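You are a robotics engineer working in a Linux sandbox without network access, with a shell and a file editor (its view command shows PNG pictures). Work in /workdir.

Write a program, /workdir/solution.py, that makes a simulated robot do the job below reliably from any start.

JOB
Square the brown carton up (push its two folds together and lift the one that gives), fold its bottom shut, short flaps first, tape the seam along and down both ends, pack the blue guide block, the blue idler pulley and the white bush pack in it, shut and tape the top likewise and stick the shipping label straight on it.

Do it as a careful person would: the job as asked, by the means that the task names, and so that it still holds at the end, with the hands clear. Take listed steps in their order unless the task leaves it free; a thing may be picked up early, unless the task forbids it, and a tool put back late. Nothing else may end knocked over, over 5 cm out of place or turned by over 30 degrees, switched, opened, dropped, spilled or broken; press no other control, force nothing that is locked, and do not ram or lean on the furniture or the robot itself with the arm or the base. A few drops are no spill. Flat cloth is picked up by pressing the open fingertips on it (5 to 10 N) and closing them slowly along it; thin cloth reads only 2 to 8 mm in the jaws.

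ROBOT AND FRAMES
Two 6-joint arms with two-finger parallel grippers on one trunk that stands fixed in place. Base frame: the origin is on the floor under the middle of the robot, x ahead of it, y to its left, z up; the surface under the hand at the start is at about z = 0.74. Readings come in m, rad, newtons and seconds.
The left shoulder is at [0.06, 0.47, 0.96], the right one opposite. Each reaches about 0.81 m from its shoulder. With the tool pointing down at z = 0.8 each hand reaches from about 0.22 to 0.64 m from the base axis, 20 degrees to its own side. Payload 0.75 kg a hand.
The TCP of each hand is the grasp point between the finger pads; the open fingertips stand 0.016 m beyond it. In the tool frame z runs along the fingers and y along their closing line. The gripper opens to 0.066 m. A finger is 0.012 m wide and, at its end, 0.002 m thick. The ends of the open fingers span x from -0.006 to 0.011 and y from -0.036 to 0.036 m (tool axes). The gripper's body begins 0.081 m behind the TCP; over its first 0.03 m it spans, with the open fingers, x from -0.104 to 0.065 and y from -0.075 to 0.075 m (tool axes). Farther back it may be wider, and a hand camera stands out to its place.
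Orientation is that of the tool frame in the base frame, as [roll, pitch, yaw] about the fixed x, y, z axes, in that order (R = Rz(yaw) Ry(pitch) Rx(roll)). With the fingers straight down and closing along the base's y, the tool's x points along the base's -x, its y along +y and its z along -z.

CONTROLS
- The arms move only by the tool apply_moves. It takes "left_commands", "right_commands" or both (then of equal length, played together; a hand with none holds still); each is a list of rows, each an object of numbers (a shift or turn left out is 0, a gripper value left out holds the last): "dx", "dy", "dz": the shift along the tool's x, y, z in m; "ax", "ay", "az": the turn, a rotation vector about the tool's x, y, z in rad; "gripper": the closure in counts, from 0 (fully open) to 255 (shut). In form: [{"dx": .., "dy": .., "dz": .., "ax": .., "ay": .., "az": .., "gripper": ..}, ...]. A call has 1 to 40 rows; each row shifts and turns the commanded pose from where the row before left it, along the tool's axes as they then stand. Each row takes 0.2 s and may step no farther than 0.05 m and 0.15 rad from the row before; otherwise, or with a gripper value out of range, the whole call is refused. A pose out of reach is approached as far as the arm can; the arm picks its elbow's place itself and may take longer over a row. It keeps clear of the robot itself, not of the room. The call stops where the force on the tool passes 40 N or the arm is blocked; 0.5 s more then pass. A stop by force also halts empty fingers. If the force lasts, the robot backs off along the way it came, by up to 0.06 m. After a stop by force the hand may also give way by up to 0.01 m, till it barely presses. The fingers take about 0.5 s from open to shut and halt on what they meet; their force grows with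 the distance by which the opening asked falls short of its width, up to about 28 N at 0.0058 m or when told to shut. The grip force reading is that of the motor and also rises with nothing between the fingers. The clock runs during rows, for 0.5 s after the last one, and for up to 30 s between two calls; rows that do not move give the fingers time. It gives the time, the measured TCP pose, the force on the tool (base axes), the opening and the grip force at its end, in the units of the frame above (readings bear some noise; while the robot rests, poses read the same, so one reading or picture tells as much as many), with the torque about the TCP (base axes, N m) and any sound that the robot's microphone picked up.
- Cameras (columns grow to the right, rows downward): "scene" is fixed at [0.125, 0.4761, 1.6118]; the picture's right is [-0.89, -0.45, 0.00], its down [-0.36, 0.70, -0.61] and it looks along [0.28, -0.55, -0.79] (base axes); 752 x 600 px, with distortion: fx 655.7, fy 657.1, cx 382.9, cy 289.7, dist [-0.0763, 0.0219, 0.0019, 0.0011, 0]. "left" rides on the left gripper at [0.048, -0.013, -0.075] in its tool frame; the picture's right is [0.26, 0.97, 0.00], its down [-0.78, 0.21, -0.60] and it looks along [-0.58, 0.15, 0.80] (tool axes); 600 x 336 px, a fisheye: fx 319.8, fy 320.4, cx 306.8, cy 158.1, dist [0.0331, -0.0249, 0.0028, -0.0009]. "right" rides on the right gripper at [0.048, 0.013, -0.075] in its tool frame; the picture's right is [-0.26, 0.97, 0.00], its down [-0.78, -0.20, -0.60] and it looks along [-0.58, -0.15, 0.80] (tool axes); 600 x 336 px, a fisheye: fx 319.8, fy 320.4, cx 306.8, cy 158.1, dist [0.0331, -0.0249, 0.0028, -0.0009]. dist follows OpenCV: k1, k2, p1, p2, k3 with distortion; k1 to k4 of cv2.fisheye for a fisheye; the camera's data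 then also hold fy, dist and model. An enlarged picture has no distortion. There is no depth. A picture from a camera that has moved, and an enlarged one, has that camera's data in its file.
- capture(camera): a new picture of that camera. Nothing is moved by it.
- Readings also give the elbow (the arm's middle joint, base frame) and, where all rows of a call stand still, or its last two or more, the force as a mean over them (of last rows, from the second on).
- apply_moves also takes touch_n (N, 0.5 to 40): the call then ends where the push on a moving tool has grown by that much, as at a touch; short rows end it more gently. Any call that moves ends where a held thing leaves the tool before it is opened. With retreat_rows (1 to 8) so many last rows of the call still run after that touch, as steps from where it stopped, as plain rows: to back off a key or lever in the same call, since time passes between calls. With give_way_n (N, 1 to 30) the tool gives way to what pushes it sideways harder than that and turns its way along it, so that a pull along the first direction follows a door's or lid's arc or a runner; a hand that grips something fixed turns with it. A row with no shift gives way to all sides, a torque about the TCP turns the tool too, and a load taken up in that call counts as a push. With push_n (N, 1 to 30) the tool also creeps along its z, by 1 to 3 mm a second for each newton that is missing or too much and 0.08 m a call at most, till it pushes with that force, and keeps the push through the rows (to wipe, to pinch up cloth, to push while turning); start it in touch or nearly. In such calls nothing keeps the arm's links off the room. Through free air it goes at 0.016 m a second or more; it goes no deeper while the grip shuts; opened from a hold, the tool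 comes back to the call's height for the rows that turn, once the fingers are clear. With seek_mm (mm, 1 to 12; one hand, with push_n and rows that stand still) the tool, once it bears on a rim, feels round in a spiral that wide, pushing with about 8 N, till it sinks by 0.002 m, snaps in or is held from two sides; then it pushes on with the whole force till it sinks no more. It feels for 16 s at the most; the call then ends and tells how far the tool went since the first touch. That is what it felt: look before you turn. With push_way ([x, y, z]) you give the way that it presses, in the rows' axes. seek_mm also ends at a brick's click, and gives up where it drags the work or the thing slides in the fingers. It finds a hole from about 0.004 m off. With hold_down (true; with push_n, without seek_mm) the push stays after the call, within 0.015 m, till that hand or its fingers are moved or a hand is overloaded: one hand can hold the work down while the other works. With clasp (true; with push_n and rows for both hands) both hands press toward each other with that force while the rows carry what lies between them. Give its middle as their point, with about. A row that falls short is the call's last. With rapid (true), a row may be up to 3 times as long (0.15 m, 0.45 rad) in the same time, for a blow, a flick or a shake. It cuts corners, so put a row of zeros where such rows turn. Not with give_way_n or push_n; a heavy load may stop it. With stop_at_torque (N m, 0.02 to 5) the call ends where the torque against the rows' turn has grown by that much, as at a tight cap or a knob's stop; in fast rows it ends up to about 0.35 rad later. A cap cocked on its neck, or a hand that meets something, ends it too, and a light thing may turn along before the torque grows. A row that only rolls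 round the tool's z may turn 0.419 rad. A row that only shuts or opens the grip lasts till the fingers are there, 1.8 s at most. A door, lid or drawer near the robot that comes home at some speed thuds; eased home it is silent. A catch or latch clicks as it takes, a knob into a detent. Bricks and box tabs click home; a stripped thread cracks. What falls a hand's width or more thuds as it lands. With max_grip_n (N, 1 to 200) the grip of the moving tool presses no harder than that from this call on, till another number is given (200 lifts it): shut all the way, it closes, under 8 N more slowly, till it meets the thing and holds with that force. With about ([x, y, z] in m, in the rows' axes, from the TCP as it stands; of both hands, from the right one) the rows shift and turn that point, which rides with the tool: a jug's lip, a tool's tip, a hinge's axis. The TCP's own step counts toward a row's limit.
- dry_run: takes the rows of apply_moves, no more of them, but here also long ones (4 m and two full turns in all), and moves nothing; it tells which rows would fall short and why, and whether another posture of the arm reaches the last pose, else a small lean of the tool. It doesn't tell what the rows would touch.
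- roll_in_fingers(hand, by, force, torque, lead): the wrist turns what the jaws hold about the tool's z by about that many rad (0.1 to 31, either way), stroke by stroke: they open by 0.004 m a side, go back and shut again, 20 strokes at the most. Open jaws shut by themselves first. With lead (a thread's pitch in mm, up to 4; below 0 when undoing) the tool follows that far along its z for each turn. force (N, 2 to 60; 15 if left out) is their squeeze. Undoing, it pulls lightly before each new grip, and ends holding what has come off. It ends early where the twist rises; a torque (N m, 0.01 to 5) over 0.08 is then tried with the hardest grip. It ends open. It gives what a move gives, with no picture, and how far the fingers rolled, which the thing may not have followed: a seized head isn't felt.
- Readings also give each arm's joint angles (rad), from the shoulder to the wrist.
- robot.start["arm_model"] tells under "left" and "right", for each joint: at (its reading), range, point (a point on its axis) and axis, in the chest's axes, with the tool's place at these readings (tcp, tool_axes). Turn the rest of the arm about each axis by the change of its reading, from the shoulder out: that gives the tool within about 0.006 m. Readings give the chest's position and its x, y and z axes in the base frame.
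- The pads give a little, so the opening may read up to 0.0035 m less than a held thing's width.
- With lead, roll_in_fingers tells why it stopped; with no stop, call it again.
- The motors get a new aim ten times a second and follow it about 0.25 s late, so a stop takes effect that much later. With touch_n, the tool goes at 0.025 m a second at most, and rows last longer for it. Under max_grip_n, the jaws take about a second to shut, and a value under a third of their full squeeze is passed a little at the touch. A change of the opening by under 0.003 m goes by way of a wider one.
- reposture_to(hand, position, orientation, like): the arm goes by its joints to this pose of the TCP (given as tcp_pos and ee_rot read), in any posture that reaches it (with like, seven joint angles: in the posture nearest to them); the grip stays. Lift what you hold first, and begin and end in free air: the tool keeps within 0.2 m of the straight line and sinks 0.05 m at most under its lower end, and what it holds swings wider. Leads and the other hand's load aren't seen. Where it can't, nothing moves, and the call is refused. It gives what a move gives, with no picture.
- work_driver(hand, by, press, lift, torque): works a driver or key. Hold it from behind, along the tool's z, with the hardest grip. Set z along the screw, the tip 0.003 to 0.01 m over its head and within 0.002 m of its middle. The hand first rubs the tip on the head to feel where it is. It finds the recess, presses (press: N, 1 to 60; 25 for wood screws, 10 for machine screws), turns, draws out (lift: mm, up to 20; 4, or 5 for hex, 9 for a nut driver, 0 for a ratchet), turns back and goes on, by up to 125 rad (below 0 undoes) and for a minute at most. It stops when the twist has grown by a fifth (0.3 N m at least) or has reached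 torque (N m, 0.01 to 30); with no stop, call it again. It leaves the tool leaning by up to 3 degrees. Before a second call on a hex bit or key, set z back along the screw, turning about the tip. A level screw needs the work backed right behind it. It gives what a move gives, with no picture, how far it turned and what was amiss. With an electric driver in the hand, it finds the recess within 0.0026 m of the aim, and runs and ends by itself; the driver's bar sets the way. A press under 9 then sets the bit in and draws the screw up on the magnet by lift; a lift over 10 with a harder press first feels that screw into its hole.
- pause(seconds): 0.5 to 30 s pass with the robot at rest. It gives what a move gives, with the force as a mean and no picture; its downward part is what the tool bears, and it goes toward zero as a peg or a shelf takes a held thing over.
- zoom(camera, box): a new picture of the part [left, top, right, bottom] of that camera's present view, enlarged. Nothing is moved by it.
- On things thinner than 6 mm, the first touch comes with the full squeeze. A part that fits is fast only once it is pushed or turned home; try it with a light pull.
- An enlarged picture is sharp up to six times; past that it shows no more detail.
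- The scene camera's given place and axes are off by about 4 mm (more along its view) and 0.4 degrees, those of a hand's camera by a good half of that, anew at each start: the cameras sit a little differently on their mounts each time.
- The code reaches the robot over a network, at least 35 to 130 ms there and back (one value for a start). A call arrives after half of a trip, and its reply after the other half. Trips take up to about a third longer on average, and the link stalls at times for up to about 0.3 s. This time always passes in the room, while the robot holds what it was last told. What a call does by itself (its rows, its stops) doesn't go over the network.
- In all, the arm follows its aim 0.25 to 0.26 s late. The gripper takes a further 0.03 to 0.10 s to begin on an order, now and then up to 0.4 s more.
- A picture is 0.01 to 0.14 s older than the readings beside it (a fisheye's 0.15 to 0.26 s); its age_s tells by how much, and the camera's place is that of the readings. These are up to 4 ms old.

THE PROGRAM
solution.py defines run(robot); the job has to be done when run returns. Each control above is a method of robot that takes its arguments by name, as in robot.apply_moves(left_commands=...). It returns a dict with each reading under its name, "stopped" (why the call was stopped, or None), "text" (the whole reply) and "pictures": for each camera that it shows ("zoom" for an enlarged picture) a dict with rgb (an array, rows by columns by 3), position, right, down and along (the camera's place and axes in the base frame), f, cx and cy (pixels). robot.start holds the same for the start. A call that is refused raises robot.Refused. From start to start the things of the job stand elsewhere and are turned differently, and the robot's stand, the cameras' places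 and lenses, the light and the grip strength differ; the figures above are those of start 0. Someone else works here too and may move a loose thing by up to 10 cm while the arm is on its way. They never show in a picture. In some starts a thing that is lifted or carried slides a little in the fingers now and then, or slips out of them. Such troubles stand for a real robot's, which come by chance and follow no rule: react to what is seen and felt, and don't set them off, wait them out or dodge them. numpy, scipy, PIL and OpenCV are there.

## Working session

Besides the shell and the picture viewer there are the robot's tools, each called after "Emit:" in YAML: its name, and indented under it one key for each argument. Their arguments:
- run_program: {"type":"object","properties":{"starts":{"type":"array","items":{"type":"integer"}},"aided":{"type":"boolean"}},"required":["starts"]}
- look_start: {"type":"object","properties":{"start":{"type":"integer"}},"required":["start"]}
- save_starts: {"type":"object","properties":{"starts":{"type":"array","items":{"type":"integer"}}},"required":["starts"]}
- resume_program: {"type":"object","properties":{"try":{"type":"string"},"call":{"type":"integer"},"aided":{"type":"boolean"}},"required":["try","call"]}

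Start 0 reads:
clock: 0.0
left_tcp_pos: [0.4322, 0.2739, 0.9945]
left_ee_rot: [3.135, -0.014, 3.14]
left_force: [-0.6, 0.0, -0.5]
left_torque: [0.0, 0.01, 0.0]
left_opening: 0.066
left_finger_force: 0.0
left_joint angles: [0.483, 0.234, 0.0, 1.484, 0.002, 1.44, 0.482]
left_elbow: [0.1729, 0.411, 1.2381]
right_tcp_pos: [0.3297, -0.1236, 0.9957]
right_ee_rot: [-3.131, -0.011, -3.138]
right_force: [-0.4, 0.1, 0.5]
right_torque: [0.0, 0.01, 0.0]
right_opening: 0.066
right_finger_force: 0.1
right_joint angles: [0.908, 0.295, 0.0, 1.391, 0.003, 1.471, 0.902]
right_elbow: [0.1489, -0.357, 1.2299]
chest position: [-0.0, 0.0001, 0.9602]
chest axes: [[1.0, 0.0, 0.0], [0.0, 1.0, 0.0], [0.0, 0.0, 1.0]]
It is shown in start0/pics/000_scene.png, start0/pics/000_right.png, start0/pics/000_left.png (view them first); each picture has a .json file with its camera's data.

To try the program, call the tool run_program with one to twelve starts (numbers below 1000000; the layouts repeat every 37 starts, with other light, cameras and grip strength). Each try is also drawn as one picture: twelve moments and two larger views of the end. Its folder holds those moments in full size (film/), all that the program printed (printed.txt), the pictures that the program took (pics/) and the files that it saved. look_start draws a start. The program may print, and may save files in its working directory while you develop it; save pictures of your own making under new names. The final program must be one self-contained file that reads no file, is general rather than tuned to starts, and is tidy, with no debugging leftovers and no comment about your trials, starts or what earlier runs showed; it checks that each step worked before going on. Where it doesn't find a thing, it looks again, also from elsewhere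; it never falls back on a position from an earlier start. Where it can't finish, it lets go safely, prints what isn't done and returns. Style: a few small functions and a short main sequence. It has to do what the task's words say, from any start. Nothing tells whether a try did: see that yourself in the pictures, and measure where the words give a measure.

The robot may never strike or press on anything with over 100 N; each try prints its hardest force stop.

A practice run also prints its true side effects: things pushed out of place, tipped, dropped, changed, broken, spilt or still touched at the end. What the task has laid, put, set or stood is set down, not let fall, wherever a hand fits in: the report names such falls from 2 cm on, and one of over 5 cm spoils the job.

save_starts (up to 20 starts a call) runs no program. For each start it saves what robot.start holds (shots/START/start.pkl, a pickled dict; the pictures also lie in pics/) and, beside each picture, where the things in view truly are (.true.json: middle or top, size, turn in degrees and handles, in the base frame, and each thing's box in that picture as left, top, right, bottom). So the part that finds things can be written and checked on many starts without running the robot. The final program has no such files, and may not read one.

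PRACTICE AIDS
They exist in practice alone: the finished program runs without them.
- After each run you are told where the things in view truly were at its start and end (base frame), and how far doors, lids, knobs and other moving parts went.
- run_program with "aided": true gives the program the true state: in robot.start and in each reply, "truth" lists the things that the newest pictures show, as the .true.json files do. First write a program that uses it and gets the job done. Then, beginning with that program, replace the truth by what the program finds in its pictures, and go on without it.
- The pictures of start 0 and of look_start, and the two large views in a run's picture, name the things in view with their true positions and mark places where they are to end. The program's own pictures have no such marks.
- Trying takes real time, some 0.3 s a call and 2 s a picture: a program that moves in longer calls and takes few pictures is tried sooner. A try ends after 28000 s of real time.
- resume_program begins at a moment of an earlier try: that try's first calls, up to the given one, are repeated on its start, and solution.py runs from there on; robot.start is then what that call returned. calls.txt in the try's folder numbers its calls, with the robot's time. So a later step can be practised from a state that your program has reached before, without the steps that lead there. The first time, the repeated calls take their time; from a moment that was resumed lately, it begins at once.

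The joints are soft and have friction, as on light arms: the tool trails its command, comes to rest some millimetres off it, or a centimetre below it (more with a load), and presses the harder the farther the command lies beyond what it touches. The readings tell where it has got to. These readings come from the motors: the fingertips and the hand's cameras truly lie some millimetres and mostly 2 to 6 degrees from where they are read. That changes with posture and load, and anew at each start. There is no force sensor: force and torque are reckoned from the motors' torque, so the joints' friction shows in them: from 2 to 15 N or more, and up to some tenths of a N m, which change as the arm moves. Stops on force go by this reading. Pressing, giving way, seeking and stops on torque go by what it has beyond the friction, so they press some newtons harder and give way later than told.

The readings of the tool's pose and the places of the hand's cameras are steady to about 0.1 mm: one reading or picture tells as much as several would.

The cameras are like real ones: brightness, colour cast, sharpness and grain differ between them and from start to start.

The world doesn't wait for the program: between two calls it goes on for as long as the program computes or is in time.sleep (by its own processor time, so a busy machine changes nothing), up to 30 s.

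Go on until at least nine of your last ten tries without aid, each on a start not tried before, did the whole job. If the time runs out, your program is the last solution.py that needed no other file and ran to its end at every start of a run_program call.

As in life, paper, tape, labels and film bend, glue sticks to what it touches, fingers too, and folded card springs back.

```bash
cd /workdir; ls -laR . | head -50; nproc; free -g
```

```text
.:
total 16
drwxr-xr-x  4 agent agent 4096 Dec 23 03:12 .
drwxr-xr-x 22 root  root  4096 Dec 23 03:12 ..
drwxr-xr-x  2 agent agent 4096 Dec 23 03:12 pics
drwxr-xr-x  3 agent agent 4096 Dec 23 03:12 start0

./pics:
total 8
drwxr-xr-x 2 agent agent 4096 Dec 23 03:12 .
drwxr-xr-x 4 agent agent 4096 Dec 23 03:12 ..

./start0:
total 12
drwxr-xr-x 3 agent agent 4096 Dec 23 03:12 .
drwxr-xr-x 4 agent agent 4096 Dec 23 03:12 ..
drwxr-xr-x 2 agent agent 4096 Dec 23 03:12 pics

./start0/pics:
total 1028
drwxr-xr-x 2 agent agent   4096 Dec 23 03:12 .
drwxr-xr-x 3 agent agent   4096 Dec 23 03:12 ..
-rw-r--r-- 1 agent agent    274 Jan  1  1970 000_left.json
-rw-r--r-- 1 agent agent 232132 Jan  1  1970 000_left.png
-rw-r--r-- 1 agent agent    277 Jan  1  1970 000_right.json
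-rw-r--r-- 1 agent agent 265201 Jan  1  1970 000_right.png
-rw-r--r-- 1 agent agent    275 Jan  1  1970 000_scene.json
-rw-r--r-- 1 agent agent 530379 Jan  1  1970 000_scene.png
2
               total        used        free      shared  buff/cache   available
Mem:               3           0           3           0           0           3
Swap:              0           0           0
```

View /workdir/start0/pics/000_scene.png

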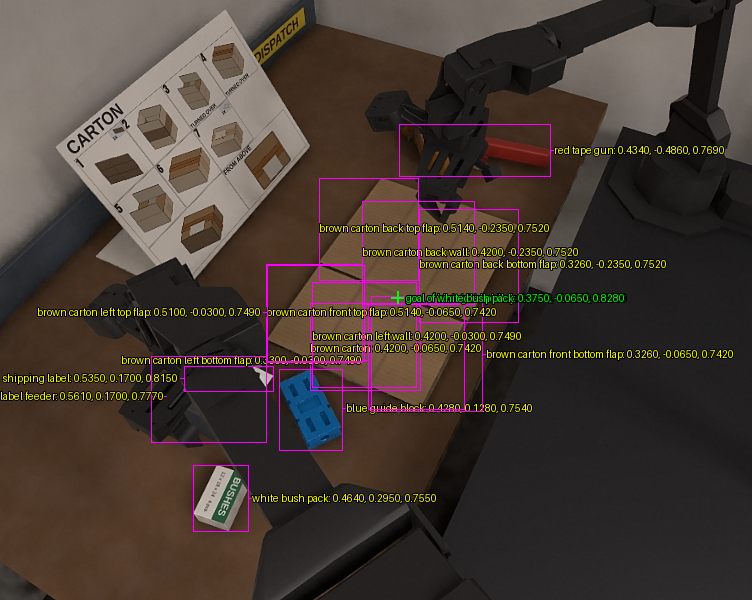

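View /workdir/start0/pics/000_right.png

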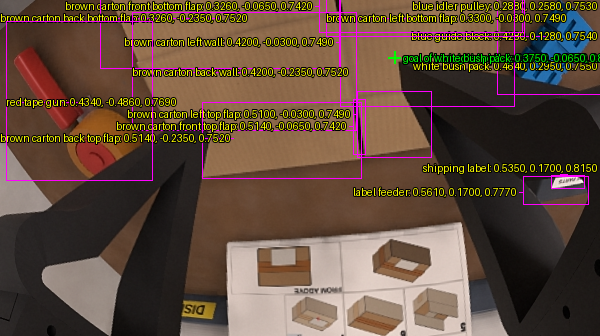

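View /workdir/start0/pics/000_left.png

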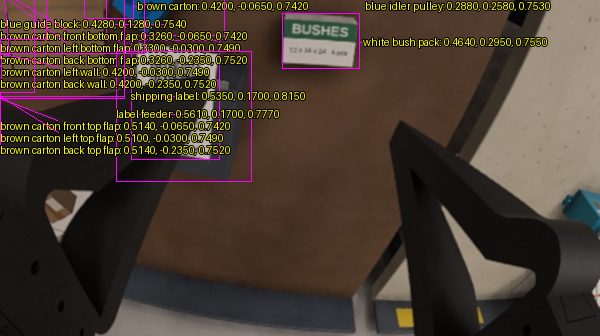

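Emit:
save_starts:
  starts: [0,1,2,3,4,5,6,7,8,9,10,11]

```text
shots/0: start.pkl, pics/000_scene.true.json, pics/000_right.true.json, pics/000_left.true.json
shots/1: start.pkl, pics/000_scene.true.json, pics/000_right.true.json, pics/000_left.true.json
shots/2: start.pkl, pics/000_scene.true.json, pics/000_right.true.json, pics/000_left.true.json
shots/3: start.pkl, pics/000_scene.true.json, pics/000_right.true.json, pics/000_left.true.json
shots/4: start.pkl, pics/000_scene.true.json, pics/000_right.true.json, pics/000_left.true.json
shots/5: start.pkl, pics/000_scene.true.json, pics/000_right.true.json, pics/000_left.true.json
shots/6: start.pkl, pics/000_scene.true.json, pics/000_right.true.json, pics/000_left.true.json
shots/7: start.pkl, pics/000_scene.true.json, pics/000_right.true.json, pics/000_left.true.json
shots/8: start.pkl, pics/000_scene.true.json, pics/000_right.true.json, pics/000_left.true.json
shots/9: start.pkl, pics/000_scene.true.json, pics/000_right.true.json, pics/000_left.true.json
shots/10: start.pkl, pics/000_scene.true.json, pics/000_right.true.json, pics/000_left.true.json
shots/11: start.pkl, pics/000_scene.true.json, pics/000_right.true.json, pics/000_left.true.json
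```

```bash
cd /workdir; cat start0/pics/*.json; python3 -c "import cv2, scipy, numpy, sys; print(cv2.__version__, scipy.__version__, numpy.__version__, sys.version)"; pip list 2>/dev/null
```

```text
{"position": [0.3858, 0.2608, 1.0698], "right": [-0.254, 0.9671, 0.0098], "down": [0.7854, 0.2004, 0.5857], "along": [0.5645, 0.1564, -0.8105], "f": 319.8, "cx": 306.8, "cy": 158.1, "fy": 320.4, "dist": [0.0331, -0.0249, 0.0028, -0.0009], "model": "fisheye", "age_s": 0.197}{"position": [0.2838, -0.1109, 1.0716], "right": [0.2518, 0.9677, -0.014], "down": [0.7837, -0.1954, 0.5897], "along": [0.5679, -0.1595, -0.8075], "f": 319.8, "cx": 306.8, "cy": 158.1, "fy": 320.4, "dist": [0.0331, -0.0249, 0.0028, -0.0009], "model": "fisheye", "age_s": 0.215}{"position": [0.125, 0.4761, 1.6118], "right": [-0.8917, -0.4526, 0.0], "down": [-0.357, 0.7033, -0.6148], "along": [0.2783, -0.5482, -0.7887], "f": 655.7, "cx": 382.9, "cy": 289.7, "fy": 657.1, "dist": [-0.0763, 0.0219, 0.0019, 0.0011, 0], "model": "radial", "age_s": 0.034}4.12.0 1.16.1 2.3.5 3.13.15 (main, Aug  5 2026, 12:25:43) [GCC 15.3.0]
```

```bash
cd /workdir; ls -R shots/0; cat shots/0/pics/000_scene.true.json; echo; cat shots/0/pics/000_right.true.json; echo; python3 -c "
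import pickle
s=pickle.load(open('shots/0/start.pkl','rb'))
for k,v in s.items():
    if k!='pictures': print(k,':',v)
for k,v in s['pictures'].items():
    print(k,{a:(b.shape if hasattr(b,'shape') else b) for a,b in v.items()})
"
```

```text
shots/0:
pics
start.pkl

shots/0/pics:
000_left.json
000_left.png
000_left.true.json
000_right.json
000_right.png
000_right.true.json
000_scene.json
000_scene.png
000_scene.true.json
{"time_s": 0.0, "things": [{"name": "brown carton", "centre": [0.42, -0.065, 0.742], "size": [0.24, 0.101, 0.004], "yaw": -90.0, "tilt": 0, "foot_top_z": [0.74, 0.743], "box": [310, 303, 420, 390]}, {"name": "blue guide block", "centre": [0.428, 0.128, 0.754], "size": [0.052, 0.104, 0.028], "yaw": 54.0, "tilt": 0, "foot_top_z": [0.74, 0.768], "box": [279, 369, 342, 450]}, {"name": "brown carton inside", "top": [0.375, -0.065, 0.828], "size": [0.228, 0.158], "yaw": -90.0}, {"name": "blue idler pulley", "centre": [0.288, 0.258, 0.753], "size": [0.054, 0.054, 0.026], "yaw": -99.0, "tilt": 0, "foot_top_z": [0.74, 0.766]}, {"name": "white bush pack", "centre": [0.464, 0.295, 0.755], "size": [0.07, 0.045, 0.03], "yaw": 99.0, "tilt": 0, "foot_top_z": [0.74, 0.77], "box": [193, 465, 248, 531]}, {"name": "shipping label", "centre": [0.535, 0.17, 0.815], "size": [0.076, 0.114, 0.0], "yaw": -90.0, "tilt": 0, "foot_top_z": [0.814, 0.816], "box": [184, 366, 273, 391]}, {"name": "brown carton front bottom flap", "centre": [0.326, -0.065, 0.742], "handles": [[0.291, -0.026, 0.742]], "moves": "turns", "axis": [0.0, 1.0, 0.0], "pivot": [0.369, -0.065, 0.742], "now": 0.0, "shut_open": [90.0, 0.0], "box": [371, 296, 482, 411]}, {"name": "brown carton left bottom flap", "centre": [0.33, -0.03, 0.749], "handles": [[0.295, -0.057, 0.75]], "moves": "turns", "axis": [0.0, -1.0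, 0.03], "pivot": [0.373, -0.03, 0.749], "now": 0.0, "shut_open": [90.0, 0.0], "box": [368, 303, 464, 409]}, {"name": "brown carton back bottom flap", "centre": [0.326, -0.235, 0.752], "handles": [[0.291, -0.274, 0.752]], "moves": "turns", "axis": [0.0, -1.0, 0.0], "pivot": [0.369, -0.235, 0.752], "now": 0.0, "shut_open": [90.0, 0.0], "box": [419, 209, 518, 322]}, {"name": "label feeder", "centre": [0.561, 0.17, 0.777], "size": [0.12, 0.118, 0.075], "yaw": -90.0, "tilt": 0, "foot_top_z": [0.74, 0.815], "box": [151, 356, 266, 442]}, {"name": "brown carton left wall", "centre": [0.42, -0.03, 0.749], "moves": "turns", "axis": [-1.0, 0.0, 0.0], "pivot": [0.42, -0.115, 0.75], "now": 2.0, "shut_open": [90.0, 0.0], "box": [312, 282, 416, 387]}, {"name": "brown carton back wall", "centre": [0.42, -0.235, 0.752], "moves": "turns", "axis": [-1.0, 0.0, 0.0], "pivot": [0.42, -0.355, 0.75], "now": 178.0, "shut_open": [90.0, 0.0], "box": [362, 201, 474, 304]}, {"name": "brown carton front top flap", "centre": [0.514, -0.065, 0.742], "handles": [[0.549, -0.065, 0.742]], "moves": "turns", "axis": [0.0, -1.0, 0.0], "pivot": [0.471, -0.065, 0.742], "now": 0.0, "shut_open": [90.0, 0.0], "box": [266, 264, 362, 362]}, {"name": "brown carton left top flap", "centre": [0.51, -0.03, 0.749], "handles": [[0.545, -0.03, 0.749]], "moves": "turns", "axis": [0.0, 1.0, -0.03], "pivot": [0.467, -0.03, 0.749], "now": 0.0, "shut_open": [90.0, 0.0], "box": [267, 265, 364, 361]}, {"name": "brown carton back top flap", "centre": [0.514, -0.235, 0.752], "handles": [[0.549, -0.235, 0.752]], "moves": "turns", "axis": [0.0, 1.0, 0.0], "pivot": [0.471, -0.235, 0.752], "now": 0.0, "shut_open": [90.0, 0.0], "box": [319, 178, 418, 280]}, {"name": "red tape gun", "centre": [0.434, -0.486, 0.769], "size": [0.307, 0.125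, 0.058], "yaw": 10.0, "tilt": 0, "foot_top_z": [0.74, 0.798], "handles": [[0.345, -0.519, 0.769]], "box": [399, 124, 550, 176]}]}
{"time_s": 0.0, "things": [{"name": "brown carton", "centre": [0.42, -0.065, 0.742], "size": [0.24, 0.101, 0.004], "yaw": -90.0, "tilt": 0, "foot_top_z": [0.74, 0.743]}, {"name": "blue guide block", "centre": [0.428, 0.128, 0.754], "size": [0.052, 0.104, 0.028], "yaw": 54.0, "tilt": 0, "foot_top_z": [0.74, 0.768], "box": [497, -18, 604, 94]}, {"name": "brown carton inside", "top": [0.375, -0.065, 0.828], "size": [0.228, 0.158], "yaw": -90.0}, {"name": "blue idler pulley", "centre": [0.288, 0.258, 0.753], "size": [0.054, 0.054, 0.026], "yaw": -99.0, "tilt": 0, "foot_top_z": [0.74, 0.766], "box": [597, -87, 638, -26]}, {"name": "white bush pack", "centre": [0.464, 0.295, 0.755], "size": [0.07, 0.045, 0.03], "yaw": 99.0, "tilt": 0, "foot_top_z": [0.74, 0.77], "box": [605, 38, 661, 95]}, {"name": "shipping label", "centre": [0.535, 0.17, 0.815], "size": [0.076, 0.114, 0.0], "yaw": -90.0, "tilt": 0, "foot_top_z": [0.814, 0.816], "box": [551, 175, 584, 188]}, {"name": "brown carton front bottom flap", "centre": [0.326, -0.065, 0.742], "handles": [[0.291, -0.026, 0.742]], "moves": "turns", "axis": [0.0, 1.0, 0.0], "pivot": [0.369, -0.065, 0.742], "now": 0.0, "shut_open": [90.0, 0.0], "box": [319, -110, 522, 32]}, {"name": "brown carton left bottom flap", "centre": [0.33, -0.03, 0.749], "handles": [[0.295, -0.057, 0.75]], "moves": "turns", "axis": [0.0, -1.0, 0.03], "pivot": [0.373, -0.03, 0.749], "now": 0.0, "shut_open": [90.0, 0.0], "box": [326, -106, 524, 36]}, {"name": "brown carton back bottom flap", "centre": [0.326, -0.235, 0.752], "handles": [[0.291, -0.274, 0.752]], "moves": "turns", "axis": [0.0, -1.0, 0.0], "pivot": [0.369, -0.235, 0.752],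 "now": 0.0, "shut_open": [90.0, 0.0], "box": [100, -72, 339, 68]}, {"name": "label feeder", "centre": [0.561, 0.17, 0.777], "size": [0.12, 0.118, 0.075], "yaw": -90.0, "tilt": 0, "foot_top_z": [0.74, 0.815], "box": [523, 176, 588, 204]}, {"name": "brown carton left wall", "centre": [0.42, -0.03, 0.749], "moves": "turns", "axis": [-1.0, 0.0, 0.0], "pivot": [0.42, -0.115, 0.75], "now": 2.0, "shut_open": [90.0, 0.0], "box": [340, -19, 514, 106]}, {"name": "brown carton back wall", "centre": [0.42, -0.235, 0.752], "moves": "turns", "axis": [-1.0, 0.0, 0.0], "pivot": [0.42, -0.355, 0.75], "now": 178.0, "shut_open": [90.0, 0.0], "box": [132, 12, 356, 130]}, {"name": "brown carton front top flap", "centre": [0.514, -0.065, 0.742], "handles": [[0.549, -0.065, 0.742]], "moves": "turns", "axis": [0.0, -1.0, 0.0], "pivot": [0.471, -0.065, 0.742], "now": 0.0, "shut_open": [90.0, 0.0], "box": [353, 99, 365, 154]}, {"name": "brown carton left top flap", "centre": [0.51, -0.03, 0.749], "handles": [[0.545, -0.03, 0.749]], "moves": "turns", "axis": [0.0, 1.0, -0.03], "pivot": [0.467, -0.03, 0.749], "now": 0.0, "shut_open": [90.0, 0.0], "box": [357, 91, 431, 157]}, {"name": "brown carton back top flap", "centre": [0.514, -0.235, 0.752], "handles": [[0.549, -0.235, 0.752]], "moves": "turns", "axis": [0.0, 1.0, 0.0], "pivot": [0.471, -0.235, 0.752], "now": 0.0, "shut_open": [90.0, 0.0], "box": [202, 102, 361, 178]}, {"name": "red tape gun", "centre": [0.434, -0.486, 0.769], "size": [0.307, 0.125, 0.058], "yaw": 10.0, "tilt": 0, "foot_top_z": [0.74, 0.798], "handles": [[0.345, -0.519, 0.769]], "box": [6, 21, 152, 180]}]}
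stopped : None
text : clock: 0.0
left_tcp_pos: [0.4322, 0.2739, 0.9945]
left_ee_rot: [3.135, -0.014, 3.14]
left_force: [-0.6, 0.0, -0.5]
left_torque: [0.0, 0.01, 0.0]
left_opening: 0.066
left_finger_force: 0.0
left_joint angles: [0.483, 0.234, 0.0, 1.484, 0.002, 1.44, 0.482]
left_elbow: [0.1729, 0.411, 1.2381]
right_tcp_pos: [0.3297, -0.1236, 0.9957]
right_ee_rot: [-3.131, -0.011, -3.138]
right_force: [-0.4, 0.1, 0.5]
right_torque: [0.0, 0.01, 0.0]
right_opening: 0.066
right_finger_force: 0.1
right_joint angles: [0.908, 0.295, 0.0, 1.391, 0.003, 1.471, 0.902]
right_elbow: [0.1489, -0.357, 1.2299]
chest position: [-0.0, 0.0001, 0.9602]
chest axes: [[1.0, 0.0, 0.0], [0.0, 1.0, 0.0], [0.0, 0.0, 1.0]]
clock : 0.0
left_tcp_pos : [0.4322, 0.2739, 0.9945]
left_ee_rot : [3.135, -0.014, 3.14]
left_force : [-0.6, 0.0, -0.5]
left_torque : [0.0, 0.01, 0.0]
left_opening : 0.066
left_finger_force : 0.0
left_joint angles : [0.483, 0.234, 0.0, 1.484, 0.002, 1.44, 0.482]
left_elbow : [0.1729, 0.411, 1.2381]
right_tcp_pos : [0.3297, -0.1236, 0.9957]
right_ee_rot : [-3.131, -0.011, -3.138]
right_force : [-0.4, 0.1, 0.5]
right_torque : [0.0, 0.01, 0.0]
right_opening : 0.066
right_finger_force : 0.1
right_joint angles : [0.908, 0.295, 0.0, 1.391, 0.003, 1.471, 0.902]
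right_elbow : [0.1489, -0.357, 1.2299]
chest position : [-0.0, 0.0001, 0.9602]
chest axes : [[1.0, 0.0, 0.0], [0.0, 1.0, 0.0], [0.0, 0.0, 1.0]]
arm_model : {'left': {'at': [0.48433, 0.23318, 0.0, 1.48423, 0.00105, 1.44059, 0.48171], 'range': [[-3.05433, 3.05433], [-1.81514, 1.22173], [0.0, 0.0], [0.03491, 3.10669], [-3.05433, 3.05433], [-1.8326, 2.19911], [-3.05433, 3.05433]], 'point': [[0.06, 0.47, -0.048], [0.06, 0.47, 0.0], [0.06, 0.47, 0.0], [0.1726, 0.4108, 0.2781], [0.3477, 0.3186, 0.2489], [0.4353, 0.2726, 0.2343], [0.4337, 0.2733, 0.1296]], 'axis': [[0.0, 0.0, -1.0], [0.4656, 0.885, 0.0], [0.0, 0.0, 0.0], [0.4656, 0.885, 0.0], [-0.8755, 0.4606, 0.146], [0.4654, 0.8851, -0.001], [0.0149, -0.0067, 0.9999]], 'slides': [False, False, False, False, False, False, False], 'tcp': [0.4324, 0.2739, 0.0346], 'tool_axes': [[-0.9999, 0.0015, 0.0141], [0.0016, 1.0, 0.0067], [-0.0141, 0.0067, -0.9999]]}, 'right': {'at': [0.90809, 0.29409, 0.0, 1.39085, 0.00262, 1.47166, 0.90286], 'range': [[-3.05433, 3.05433], [-1.81514, 1.22173], [0.0, 0.0], [0.03491, 3.10669], [-3.05433, 3.05433], [-1.8326, 2.19911], [-3.05433, 3.05433]], 'point': [[0.06, -0.47, -0.048], [0.06, -0.47, 0.0], [0.06, -0.47, 0.0], [0.1486, -0.3565, 0.2699], [0.2708, -0.1999, 0.2471], [0.3319, -0.1215, 0.2357], [0.3307, -0.1226, 0.1309]], 'axis': [[0.0, 0.0, 1.0], [-0.7884, 0.6152, 0.0], [0.0, 0.0, 0.0], [-0.7884, 0.6152, 0.0], [0.6112, 0.7832, -0.114], [-0.7882, 0.6154, 0.0026], [-0.0114, -0.0103, -0.9999]], 'slides': [False, False, False, False, False, False, False], 'tcp': [0.3297, -0.1236, 0.0359], 'tool_axes': [[-0.9999, -0.0042, 0.0106], [-0.0043, 0.9999, -0.0102], [-0.0106, -0.0103, -0.9999]]}}
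scene {'position': (3,), 'right': (3,), 'down': (3,), 'along': (3,), 'f': 655.7, 'cx': 382.9, 'cy': 289.7, 'fy': 657.1, 'dist': (5,), 'model': 'radial', 'age_s': 0.034, 'rgb': (600, 752, 3)}
right {'position': (3,), 'right': (3,), 'down': (3,), 'along': (3,), 'f': 319.8, 'cx': 306.8, 'cy': 158.1, 'fy': 320.4, 'dist': (4,), 'model': 'fisheye', 'age_s': 0.215, 'rgb': (336, 600, 3)}
left {'position': (3,), 'right': (3,), 'down': (3,), 'along': (3,), 'f': 319.8, 'cx': 306.8, 'cy': 158.1, 'fy': 320.4, 'dist': (4,), 'model': 'fisheye', 'age_s': 0.197, 'rgb': (336, 600, 3)}
```

```bash
cd /workdir; mkdir -p tmp; python3 -c "
import pickle, numpy as np, cv2
ims=[pickle.load(open(f'shots/{i}/start.pkl','rb'))['pictures']['scene']['rgb'] for i in range(12)]
for k in range(3):
    a=np.vstack([np.hstack(ims[4*k:4*k+2]),np.hstack(ims[4*k+2:4*k+4])])
    cv2.imwrite(f'tmp/m{k}.png',a[:,:,::-1])
import json
for i in range(12):
    d={}
    for c in ['scene','left','right']:
        for t in json.load(open(f'shots/{i}/pics/000_{c}.true.json'))['things']: d[t['name']]=t
    s=pickle.load(open(f'shots/{i}/start.pkl','rb'))
    print(i, s['left_tcp_pos'], s['right_tcp_pos'], s['chest position'], s['pictures']['scene']['position'])
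    for n,t in d.items():
        if 'size' in t: print('   ',n,t.get('centre',t.get('top')),t['size'],t['yaw'],t.get('handles',''))
"
```

```text
0 [0.4322, 0.2739, 0.9945] [0.3297, -0.1236, 0.9957] [-0.0, 0.0001, 0.9602] [0.125  0.4761 1.6118]
    brown carton [0.42, -0.065, 0.742] [0.24, 0.101, 0.004] -90.0 
    blue guide block [0.428, 0.128, 0.754] [0.052, 0.104, 0.028] 54.0 
    brown carton inside [0.375, -0.065, 0.828] [0.228, 0.158] -90.0 
    blue idler pulley [0.288, 0.258, 0.753] [0.054, 0.054, 0.026] -99.0 
    white bush pack [0.464, 0.295, 0.755] [0.07, 0.045, 0.03] 99.0 
    shipping label [0.535, 0.17, 0.815] [0.076, 0.114, 0.0] -90.0 
    label feeder [0.561, 0.17, 0.777] [0.12, 0.118, 0.075] -90.0 
    red tape gun [0.434, -0.486, 0.769] [0.307, 0.125, 0.058] 10.0 [[0.345, -0.519, 0.769]]
1 [0.3373, 0.1024, 1.005] [0.3131, -0.1622, 1.043] [0.0, -0.0, 0.9601] [ 0.2563 -0.7728  1.4517]
    brown carton [0.45, -0.155, 0.742] [0.24, 0.101, 0.004] -90.0 
    blue guide block [0.378, 0.03, 0.754] [0.052, 0.104, 0.028] -68.0 
    brown carton inside [0.406, -0.155, 0.828] [0.228, 0.158] -90.0 
    blue idler pulley [0.316, 0.17, 0.753] [0.054, 0.054, 0.026] -32.0 
    white bush pack [0.354, 0.281, 0.755] [0.07, 0.045, 0.03] -55.0 
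    shipping label [0.543, 0.147, 0.815] [0.076, 0.114, 0.0] -96.0 
    label feeder [0.569, 0.145, 0.777] [0.12, 0.118, 0.075] -96.0 
2 [0.3226, 0.1438, 1.0008] [0.3619, -0.2071, 1.0061] [0.0002, 0.0, 0.9599] [0.3245 0.4028 1.6396]
    brown carton [0.467, -0.154, 0.742] [0.24, 0.101, 0.004] -82.0 
    blue guide block [0.414, 0.124, 0.754] [0.052, 0.104, 0.028] -44.0 
    brown carton inside [0.423, -0.161, 0.828] [0.228, 0.158] -82.0 
    blue idler pulley [0.547, 0.26, 0.753] [0.054, 0.054, 0.026] 0.0 
    white bush pack [0.551, 0.092, 0.755] [0.07, 0.045, 0.03] 87.0 
    shipping label [0.646, 0.09, 0.815] [0.076, 0.114, 0.0] -75.0 
    label feeder [0.671, 0.097, 0.777] [0.12, 0.118, 0.075] -75.0 
3 [0.3403, 0.0901, 0.9891] [0.341, -0.2412, 1.0071] [-0.0, 0.0001, 0.9599] [ 0.1392 -0.8164  1.9528]
    brown carton [0.49, -0.172, 0.742] [0.24, 0.101, 0.004] -75.0 
    blue guide block [0.449, 0.083, 0.754] [0.052, 0.104, 0.028] -141.0 
    brown carton inside [0.447, -0.184, 0.828] [0.228, 0.158] -75.0 
    blue idler pulley [0.318, 0.234, 0.753] [0.054, 0.054, 0.026] 58.0 
    white bush pack [0.319, 0.038, 0.755] [0.07, 0.045, 0.03] -160.0 
    shipping label [0.576, 0.068, 0.815] [0.076, 0.114, 0.0] -78.0 
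    label feeder [0.601, 0.074, 0.777] [0.12, 0.118, 0.075] -78.0 
4 [0.3669, 0.199, 0.987] [0.2819, -0.0597, 1.0655] [0.0, -0.0001, 0.9599] [ 0.2546 -0.5206  1.6276]
    brown carton [0.36, -0.084, 0.742] [0.24, 0.101, 0.004] -58.0 
    blue guide block [0.453, 0.202, 0.754] [0.052, 0.104, 0.028] -91.0 
    brown carton inside [0.322, -0.108, 0.828] [0.228, 0.158] -58.0 
    blue idler pulley [0.298, 0.298, 0.753] [0.054, 0.054, 0.026] 28.0 
    white bush pack [0.432, 0.282, 0.755] [0.07, 0.045, 0.03] 14.0 
    shipping label [0.589, 0.118, 0.815] [0.076, 0.114, 0.0] -125.0 
    label feeder [0.61, 0.103, 0.777] [0.12, 0.118, 0.075] -125.0 
5 [0.3796, 0.2355, 0.9805] [0.283, -0.0551, 1.0694] [-0.0002, 0.0, 0.9598] [ 0.0506 -0.6534  1.8683]
    brown carton [0.41, -0.029, 0.742] [0.24, 0.101, 0.004] -76.0 
    blue guide block [0.357, 0.188, 0.754] [0.052, 0.104, 0.028] 62.0 
    brown carton inside [0.367, -0.04, 0.828] [0.228, 0.158] -76.0 
    blue idler pulley [0.416, 0.351, 0.753] [0.054, 0.054, 0.026] 60.0 
    white bush pack [0.319, 0.318, 0.755] [0.07, 0.045, 0.03] 113.0 
    shipping label [0.529, 0.192, 0.815] [0.076, 0.114, 0.0] -82.0 
    label feeder [0.555, 0.196, 0.777] [0.12, 0.118, 0.075] -82.0 
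6 [0.3395, 0.0944, 0.9946] [0.3193, -0.1506, 1.0149] [-0.0001, -0.0001, 0.96] [ 0.3277 -0.7425  1.5412]
    brown carton [0.47, -0.165, 0.742] [0.24, 0.101, 0.004] -90.0 
    blue guide block [0.43, 0.058, 0.754] [0.052, 0.104, 0.028] 64.0 
    brown carton inside [0.425, -0.165, 0.828] [0.228, 0.158] -90.0 
    blue idler pulley [0.343, 0.202, 0.753] [0.054, 0.054, 0.026] 3.0 
    white bush pack [0.459, 0.184, 0.755] [0.07, 0.045, 0.03] -126.0 
    shipping label [0.585, 0.07, 0.815] [0.076, 0.114, 0.0] -90.0 
    label feeder [0.611, 0.07, 0.777] [0.12, 0.118, 0.075] -90.0 
7 [0.3219, 0.1461, 1.0605] [0.3772, -0.1774, 0.9978] [-0.0, -0.0, 0.9599] [0.19   0.568  1.3518]
    brown carton [0.512, -0.151, 0.742] [0.24, 0.101, 0.004] -94.0 
    blue guide block [0.336, 0.079, 0.754] [0.052, 0.104, 0.028] 101.0 
    brown carton inside [0.468, -0.148, 0.828] [0.228, 0.158] -94.0 
    blue idler pulley [0.432, 0.199, 0.753] [0.054, 0.054, 0.026] 135.0 
    white bush pack [0.479, 0.063, 0.755] [0.07, 0.045, 0.03] 103.0 
    shipping label [0.585, 0.12, 0.815] [0.076, 0.114, 0.0] -90.0 
    label feeder [0.611, 0.12, 0.777] [0.12, 0.118, 0.075] -90.0 
    red tape gun [0.484, -0.536, 0.769] [0.307, 0.125, 0.058] 10.0 [[0.395, -0.569, 0.769]]
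8 [0.3682, 0.1969, 1.0277] [0.2768, -0.0811, 1.0551] [-0.0001, 0.0, 0.96] [ 0.0984 -0.6731  1.395 ]
    brown carton [0.463, -0.121, 0.742] [0.24, 0.101, 0.004] -95.0 
    blue guide block [0.334, 0.073, 0.754] [0.052, 0.104, 0.028] -71.0 
    brown carton inside [0.419, -0.117, 0.828] [0.228, 0.158] -95.0 
    blue idler pulley [0.316, 0.175, 0.753] [0.054, 0.054, 0.026] -105.0 
    white bush pack [0.403, 0.222, 0.755] [0.07, 0.045, 0.03] 66.0 
    shipping label [0.527, 0.203, 0.815] [0.076, 0.114, 0.0] -95.0 
    label feeder [0.552, 0.201, 0.777] [0.12, 0.118, 0.075] -95.0 
9 [0.3277, 0.1319, 1.0434] [0.3078, -0.1736, 1.0626] [-0.0, 0.0001, 0.96] [ 0.2883 -0.6659  1.6179]
    brown carton [0.457, -0.167, 0.742] [0.24, 0.101, 0.004] -99.0 
    blue guide block [0.442, 0.02, 0.754] [0.052, 0.104, 0.028] -86.0 
    brown carton inside [0.413, -0.161, 0.829] [0.228, 0.158] -99.0 
    blue idler pulley [0.422, 0.248, 0.753] [0.054, 0.054, 0.026] 8.0 
    white bush pack [0.354, 0.153, 0.755] [0.07, 0.045, 0.03] -24.0 
    shipping label [0.583, 0.036, 0.815] [0.076, 0.114, 0.0] -98.0 
    label feeder [0.609, 0.032, 0.777] [0.12, 0.118, 0.075] -98.0 
10 [0.3649, 0.2032, 1.0344] [0.2812, -0.0618, 0.949] [-0.0, -0.0002, 0.9601] [ 0.3754 -0.6913  1.4949]
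    brown carton [0.463, -0.055, 0.742] [0.24, 0.101, 0.004] -71.0 
    blue guide block [0.474, 0.188, 0.754] [0.052, 0.104, 0.028] -166.0 
    brown carton inside [0.421, -0.07, 0.828] [0.228, 0.158] -71.0 
    blue idler pulley [0.444, 0.338, 0.753] [0.054, 0.054, 0.026] -171.0 
    white bush pack [0.34, 0.189, 0.755] [0.07, 0.045, 0.03] 127.0 
    shipping label [0.634, 0.123, 0.815] [0.076, 0.114, 0.0] -105.0 
    label feeder [0.659, 0.116, 0.777] [0.12, 0.118, 0.075] -105.0 
11 [0.336, 0.1083, 1.0016] [0.3661, -0.2, 0.9941] [0.0001, -0.0001, 0.9599] [ 0.1238 -0.7411  1.4837]
    brown carton [0.42, -0.165, 0.742] [0.24, 0.101, 0.004] -90.0 
    blue guide block [0.381, 0.054, 0.754] [0.052, 0.104, 0.028] 40.0 
    brown carton inside [0.375, -0.165, 0.828] [0.228, 0.158] -90.0 
    blue idler pulley [0.453, 0.199, 0.753] [0.054, 0.054, 0.026] 148.0 
    white bush pack [0.311, 0.226, 0.755] [0.07, 0.045, 0.03] 125.0 
    shipping label [0.535, 0.07, 0.815] [0.076, 0.114, 0.0] -90.0 
```

View /workdir/tmp/m0.png

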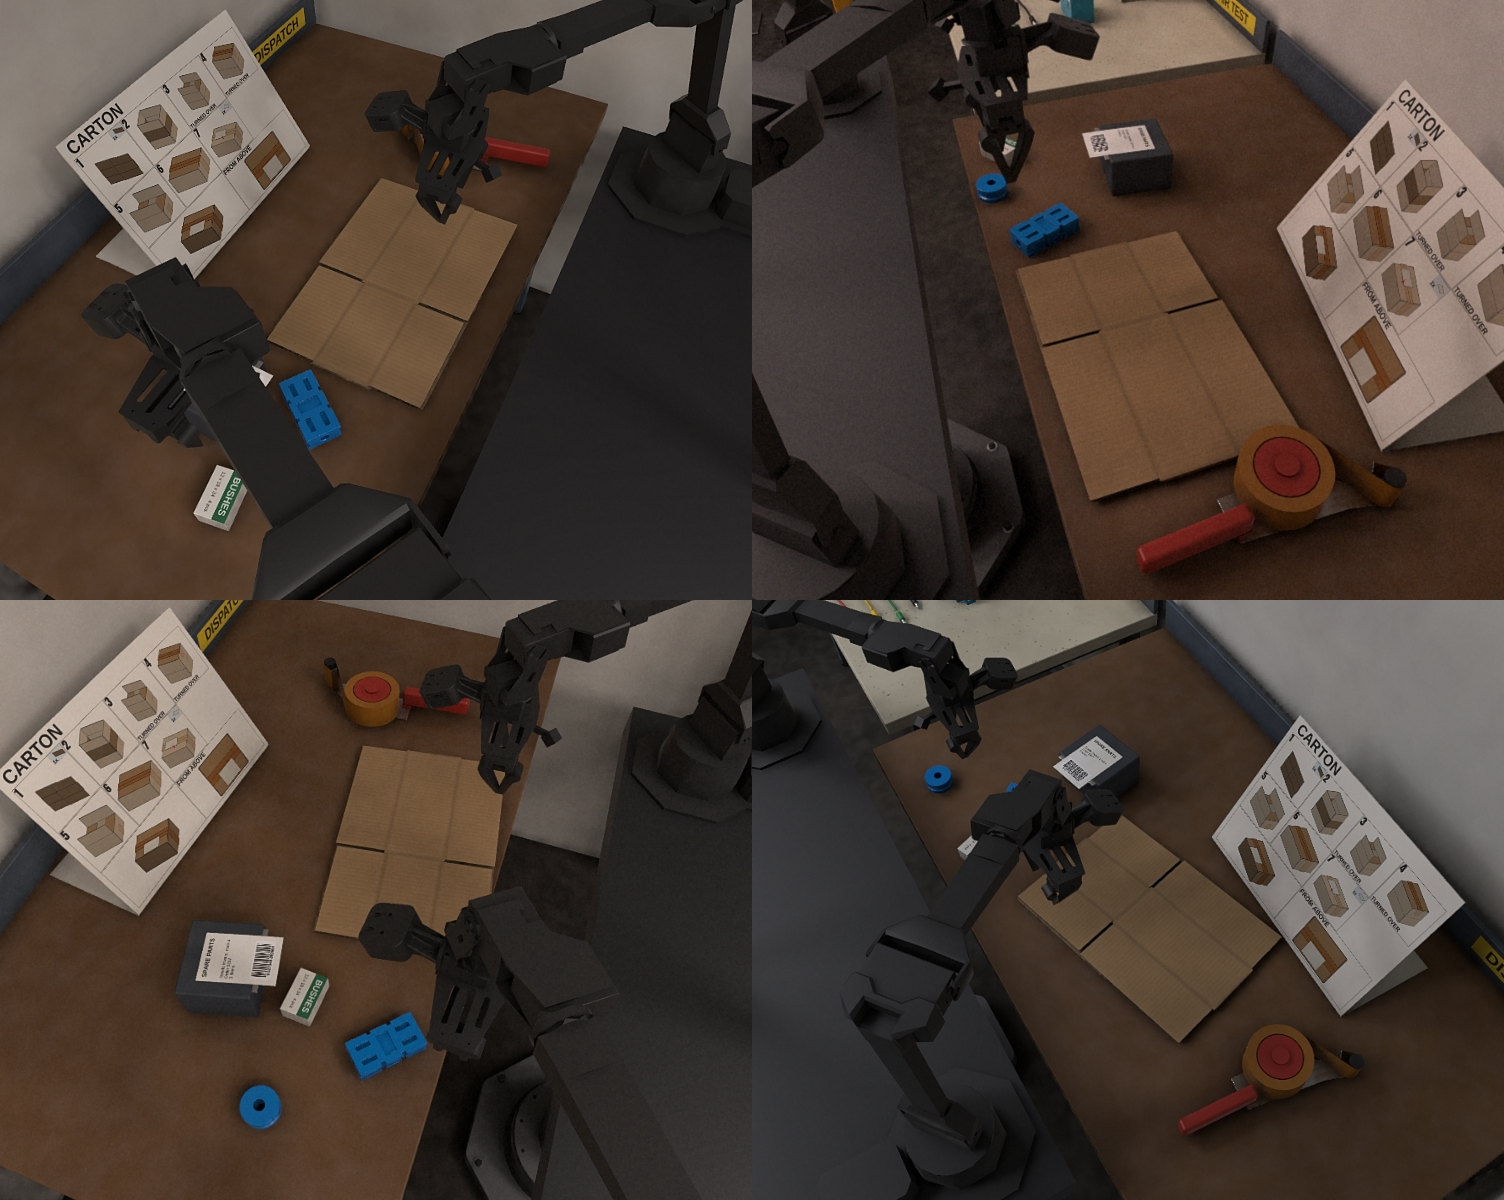

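View /workdir/tmp/m1.png

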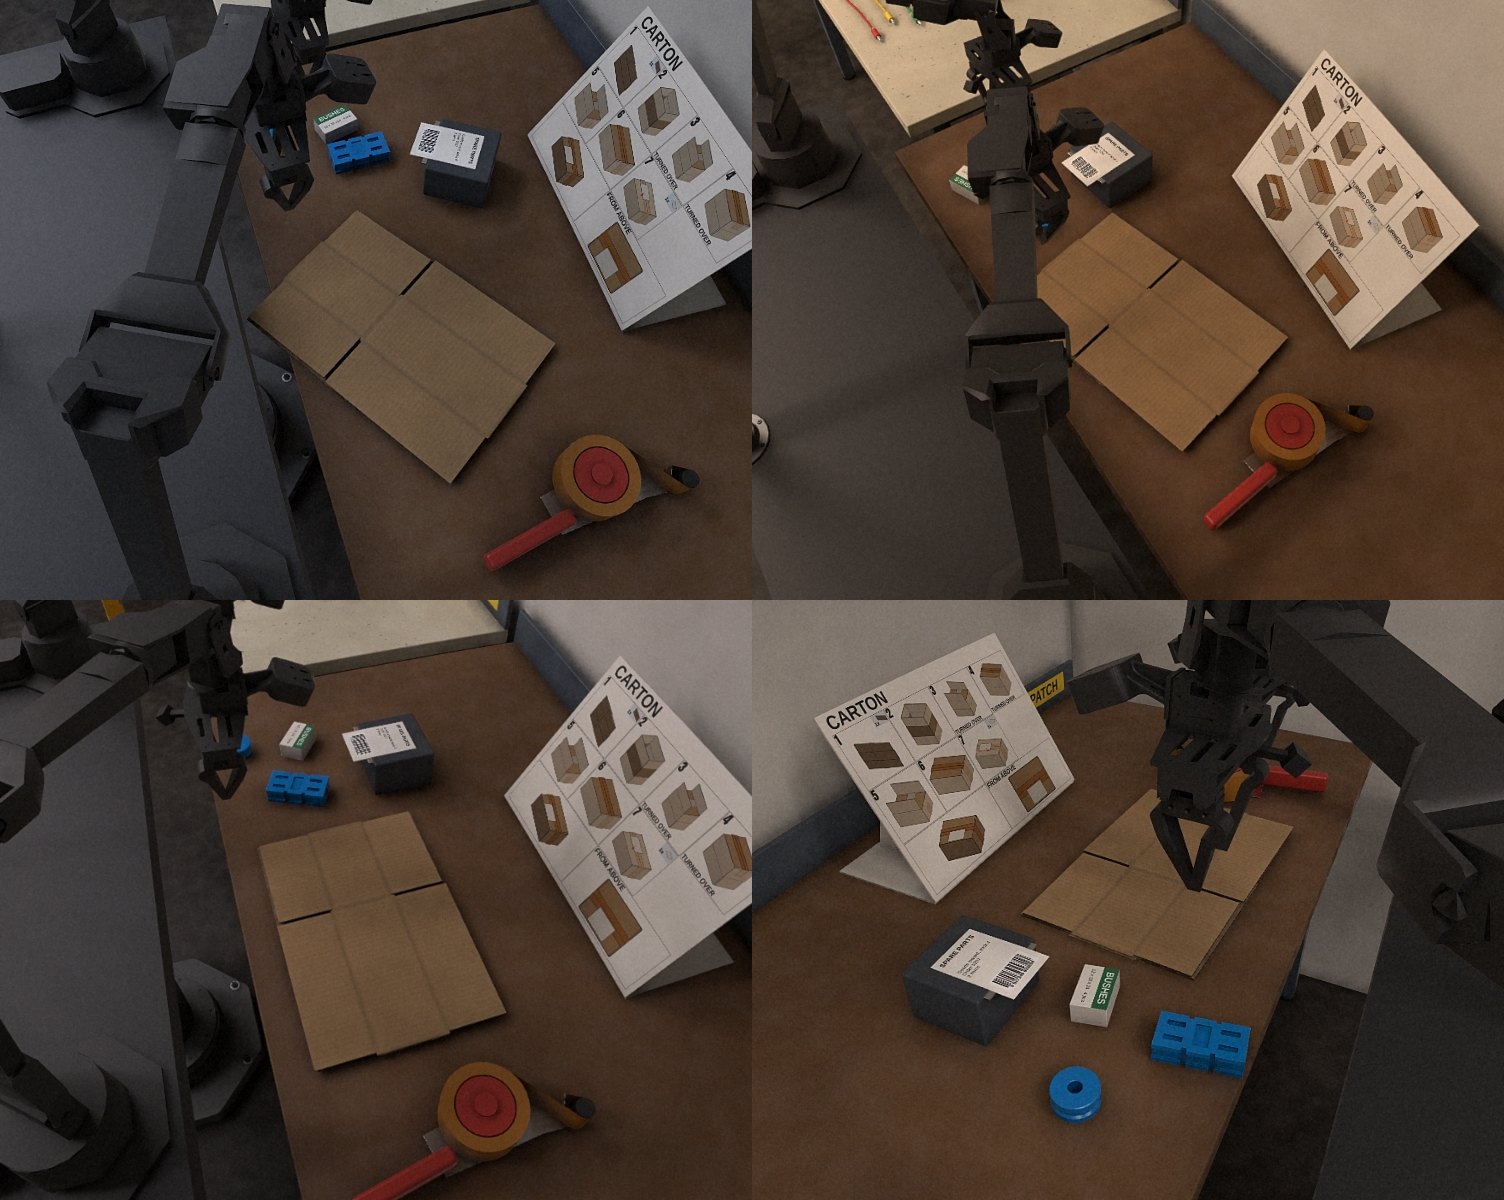

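Emit:
save_starts:
  starts: [12,13,14,15,16,17,18,19,20,21,22,23,24]

```text
shots/12: start.pkl, pics/000_scene.true.json, pics/000_right.true.json, pics/000_left.true.json
shots/13: start.pkl, pics/000_scene.true.json, pics/000_right.true.json, pics/000_left.true.json
shots/14: start.pkl, pics/000_scene.true.json, pics/000_right.true.json, pics/000_left.true.json
shots/15: start.pkl, pics/000_scene.true.json, pics/000_right.true.json, pics/000_left.true.json
shots/16: start.pkl, pics/000_scene.true.json, pics/000_right.true.json, pics/000_left.true.json
shots/17: start.pkl, pics/000_scene.true.json, pics/000_right.true.json, pics/000_left.true.json
shots/18: start.pkl, pics/000_scene.true.json, pics/000_right.true.json, pics/000_left.true.json
shots/19: start.pkl, pics/000_scene.true.json, pics/000_right.true.json, pics/000_left.true.json
shots/20: start.pkl, pics/000_scene.true.json, pics/000_right.true.json, pics/000_left.true.json
shots/21: start.pkl, pics/000_scene.true.json, pics/000_right.true.json, pics/000_left.true.json
shots/22: start.pkl, pics/000_scene.true.json, pics/000_right.true.json, pics/000_left.true.json
shots/23: start.pkl, pics/000_scene.true.json, pics/000_right.true.json, pics/000_left.true.json
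shots/24: start.pkl, pics/000_scene.true.json, pics/000_right.true.json, pics/000_left.true.json
```

Emit:
save_starts:
  starts: [25,26,27,28,29,30,31,32,33,34,35,36]

```text
shots/25: start.pkl, pics/000_scene.true.json, pics/000_right.true.json, pics/000_left.true.json
shots/26: start.pkl, pics/000_scene.true.json, pics/000_right.true.json, pics/000_left.true.json
shots/27: start.pkl, pics/000_scene.true.json, pics/000_right.true.json, pics/000_left.true.json
shots/28: start.pkl, pics/000_scene.true.json, pics/000_right.true.json, pics/000_left.true.json
shots/29: start.pkl, pics/000_scene.true.json, pics/000_right.true.json, pics/000_left.true.json
shots/30: start.pkl, pics/000_scene.true.json, pics/000_right.true.json, pics/000_left.true.json
shots/31: start.pkl, pics/000_scene.true.json, pics/000_right.true.json, pics/000_left.true.json
shots/32: start.pkl, pics/000_scene.true.json, pics/000_right.true.json, pics/000_left.true.json
shots/33: start.pkl, pics/000_scene.true.json, pics/000_right.true.json, pics/000_left.true.json
shots/34: start.pkl, pics/000_scene.true.json, pics/000_right.true.json, pics/000_left.true.json
shots/35: start.pkl, pics/000_scene.true.json, pics/000_right.true.json, pics/000_left.true.json
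shots/36: start.pkl, pics/000_scene.true.json, pics/000_right.true.json, pics/000_left.true.json
```

```bash
cd /workdir; cat > solution.py <<'EOF'
import numpy as np, json, os, time
from PIL import Image
def run(robot):
    print(os.getcwd(), os.listdir('.'))
    print([m for m in dir(robot) if not m.startswith('_')])
    print(robot.start.keys())
    for i,b in enumerate([[520,80,752,270],[520,250,752,450],[380,400,670,590],[540,420,670,530],[440,440,570,560],[310,100,440,210],[200,130,350,270],[250,220,450,360],[300,400,520,520]]):
        t=time.time()
        r=robot.zoom(camera='scene',box=b)
        print(time.time()-t, r['text'], {k:v for k,v in r['pictures']['zoom'].items() if k!='rgb'}, r['pictures']['zoom']['rgb'].shape)
    r=robot.apply_moves(right_commands=[{'dz':-0.01}])
    print(r['text'], r['pictures'].keys())
    print(r.keys())
    print(json.dumps(r.get('truth')))
    r=robot.dry_run(right_commands=[{'dx':-0.2},{'dx':-0.2},{'dx':-0.2}])
    print(r)
    r=robot.pause(seconds=0.5)
    print(r)
EOF
```

```text
(no output)
```

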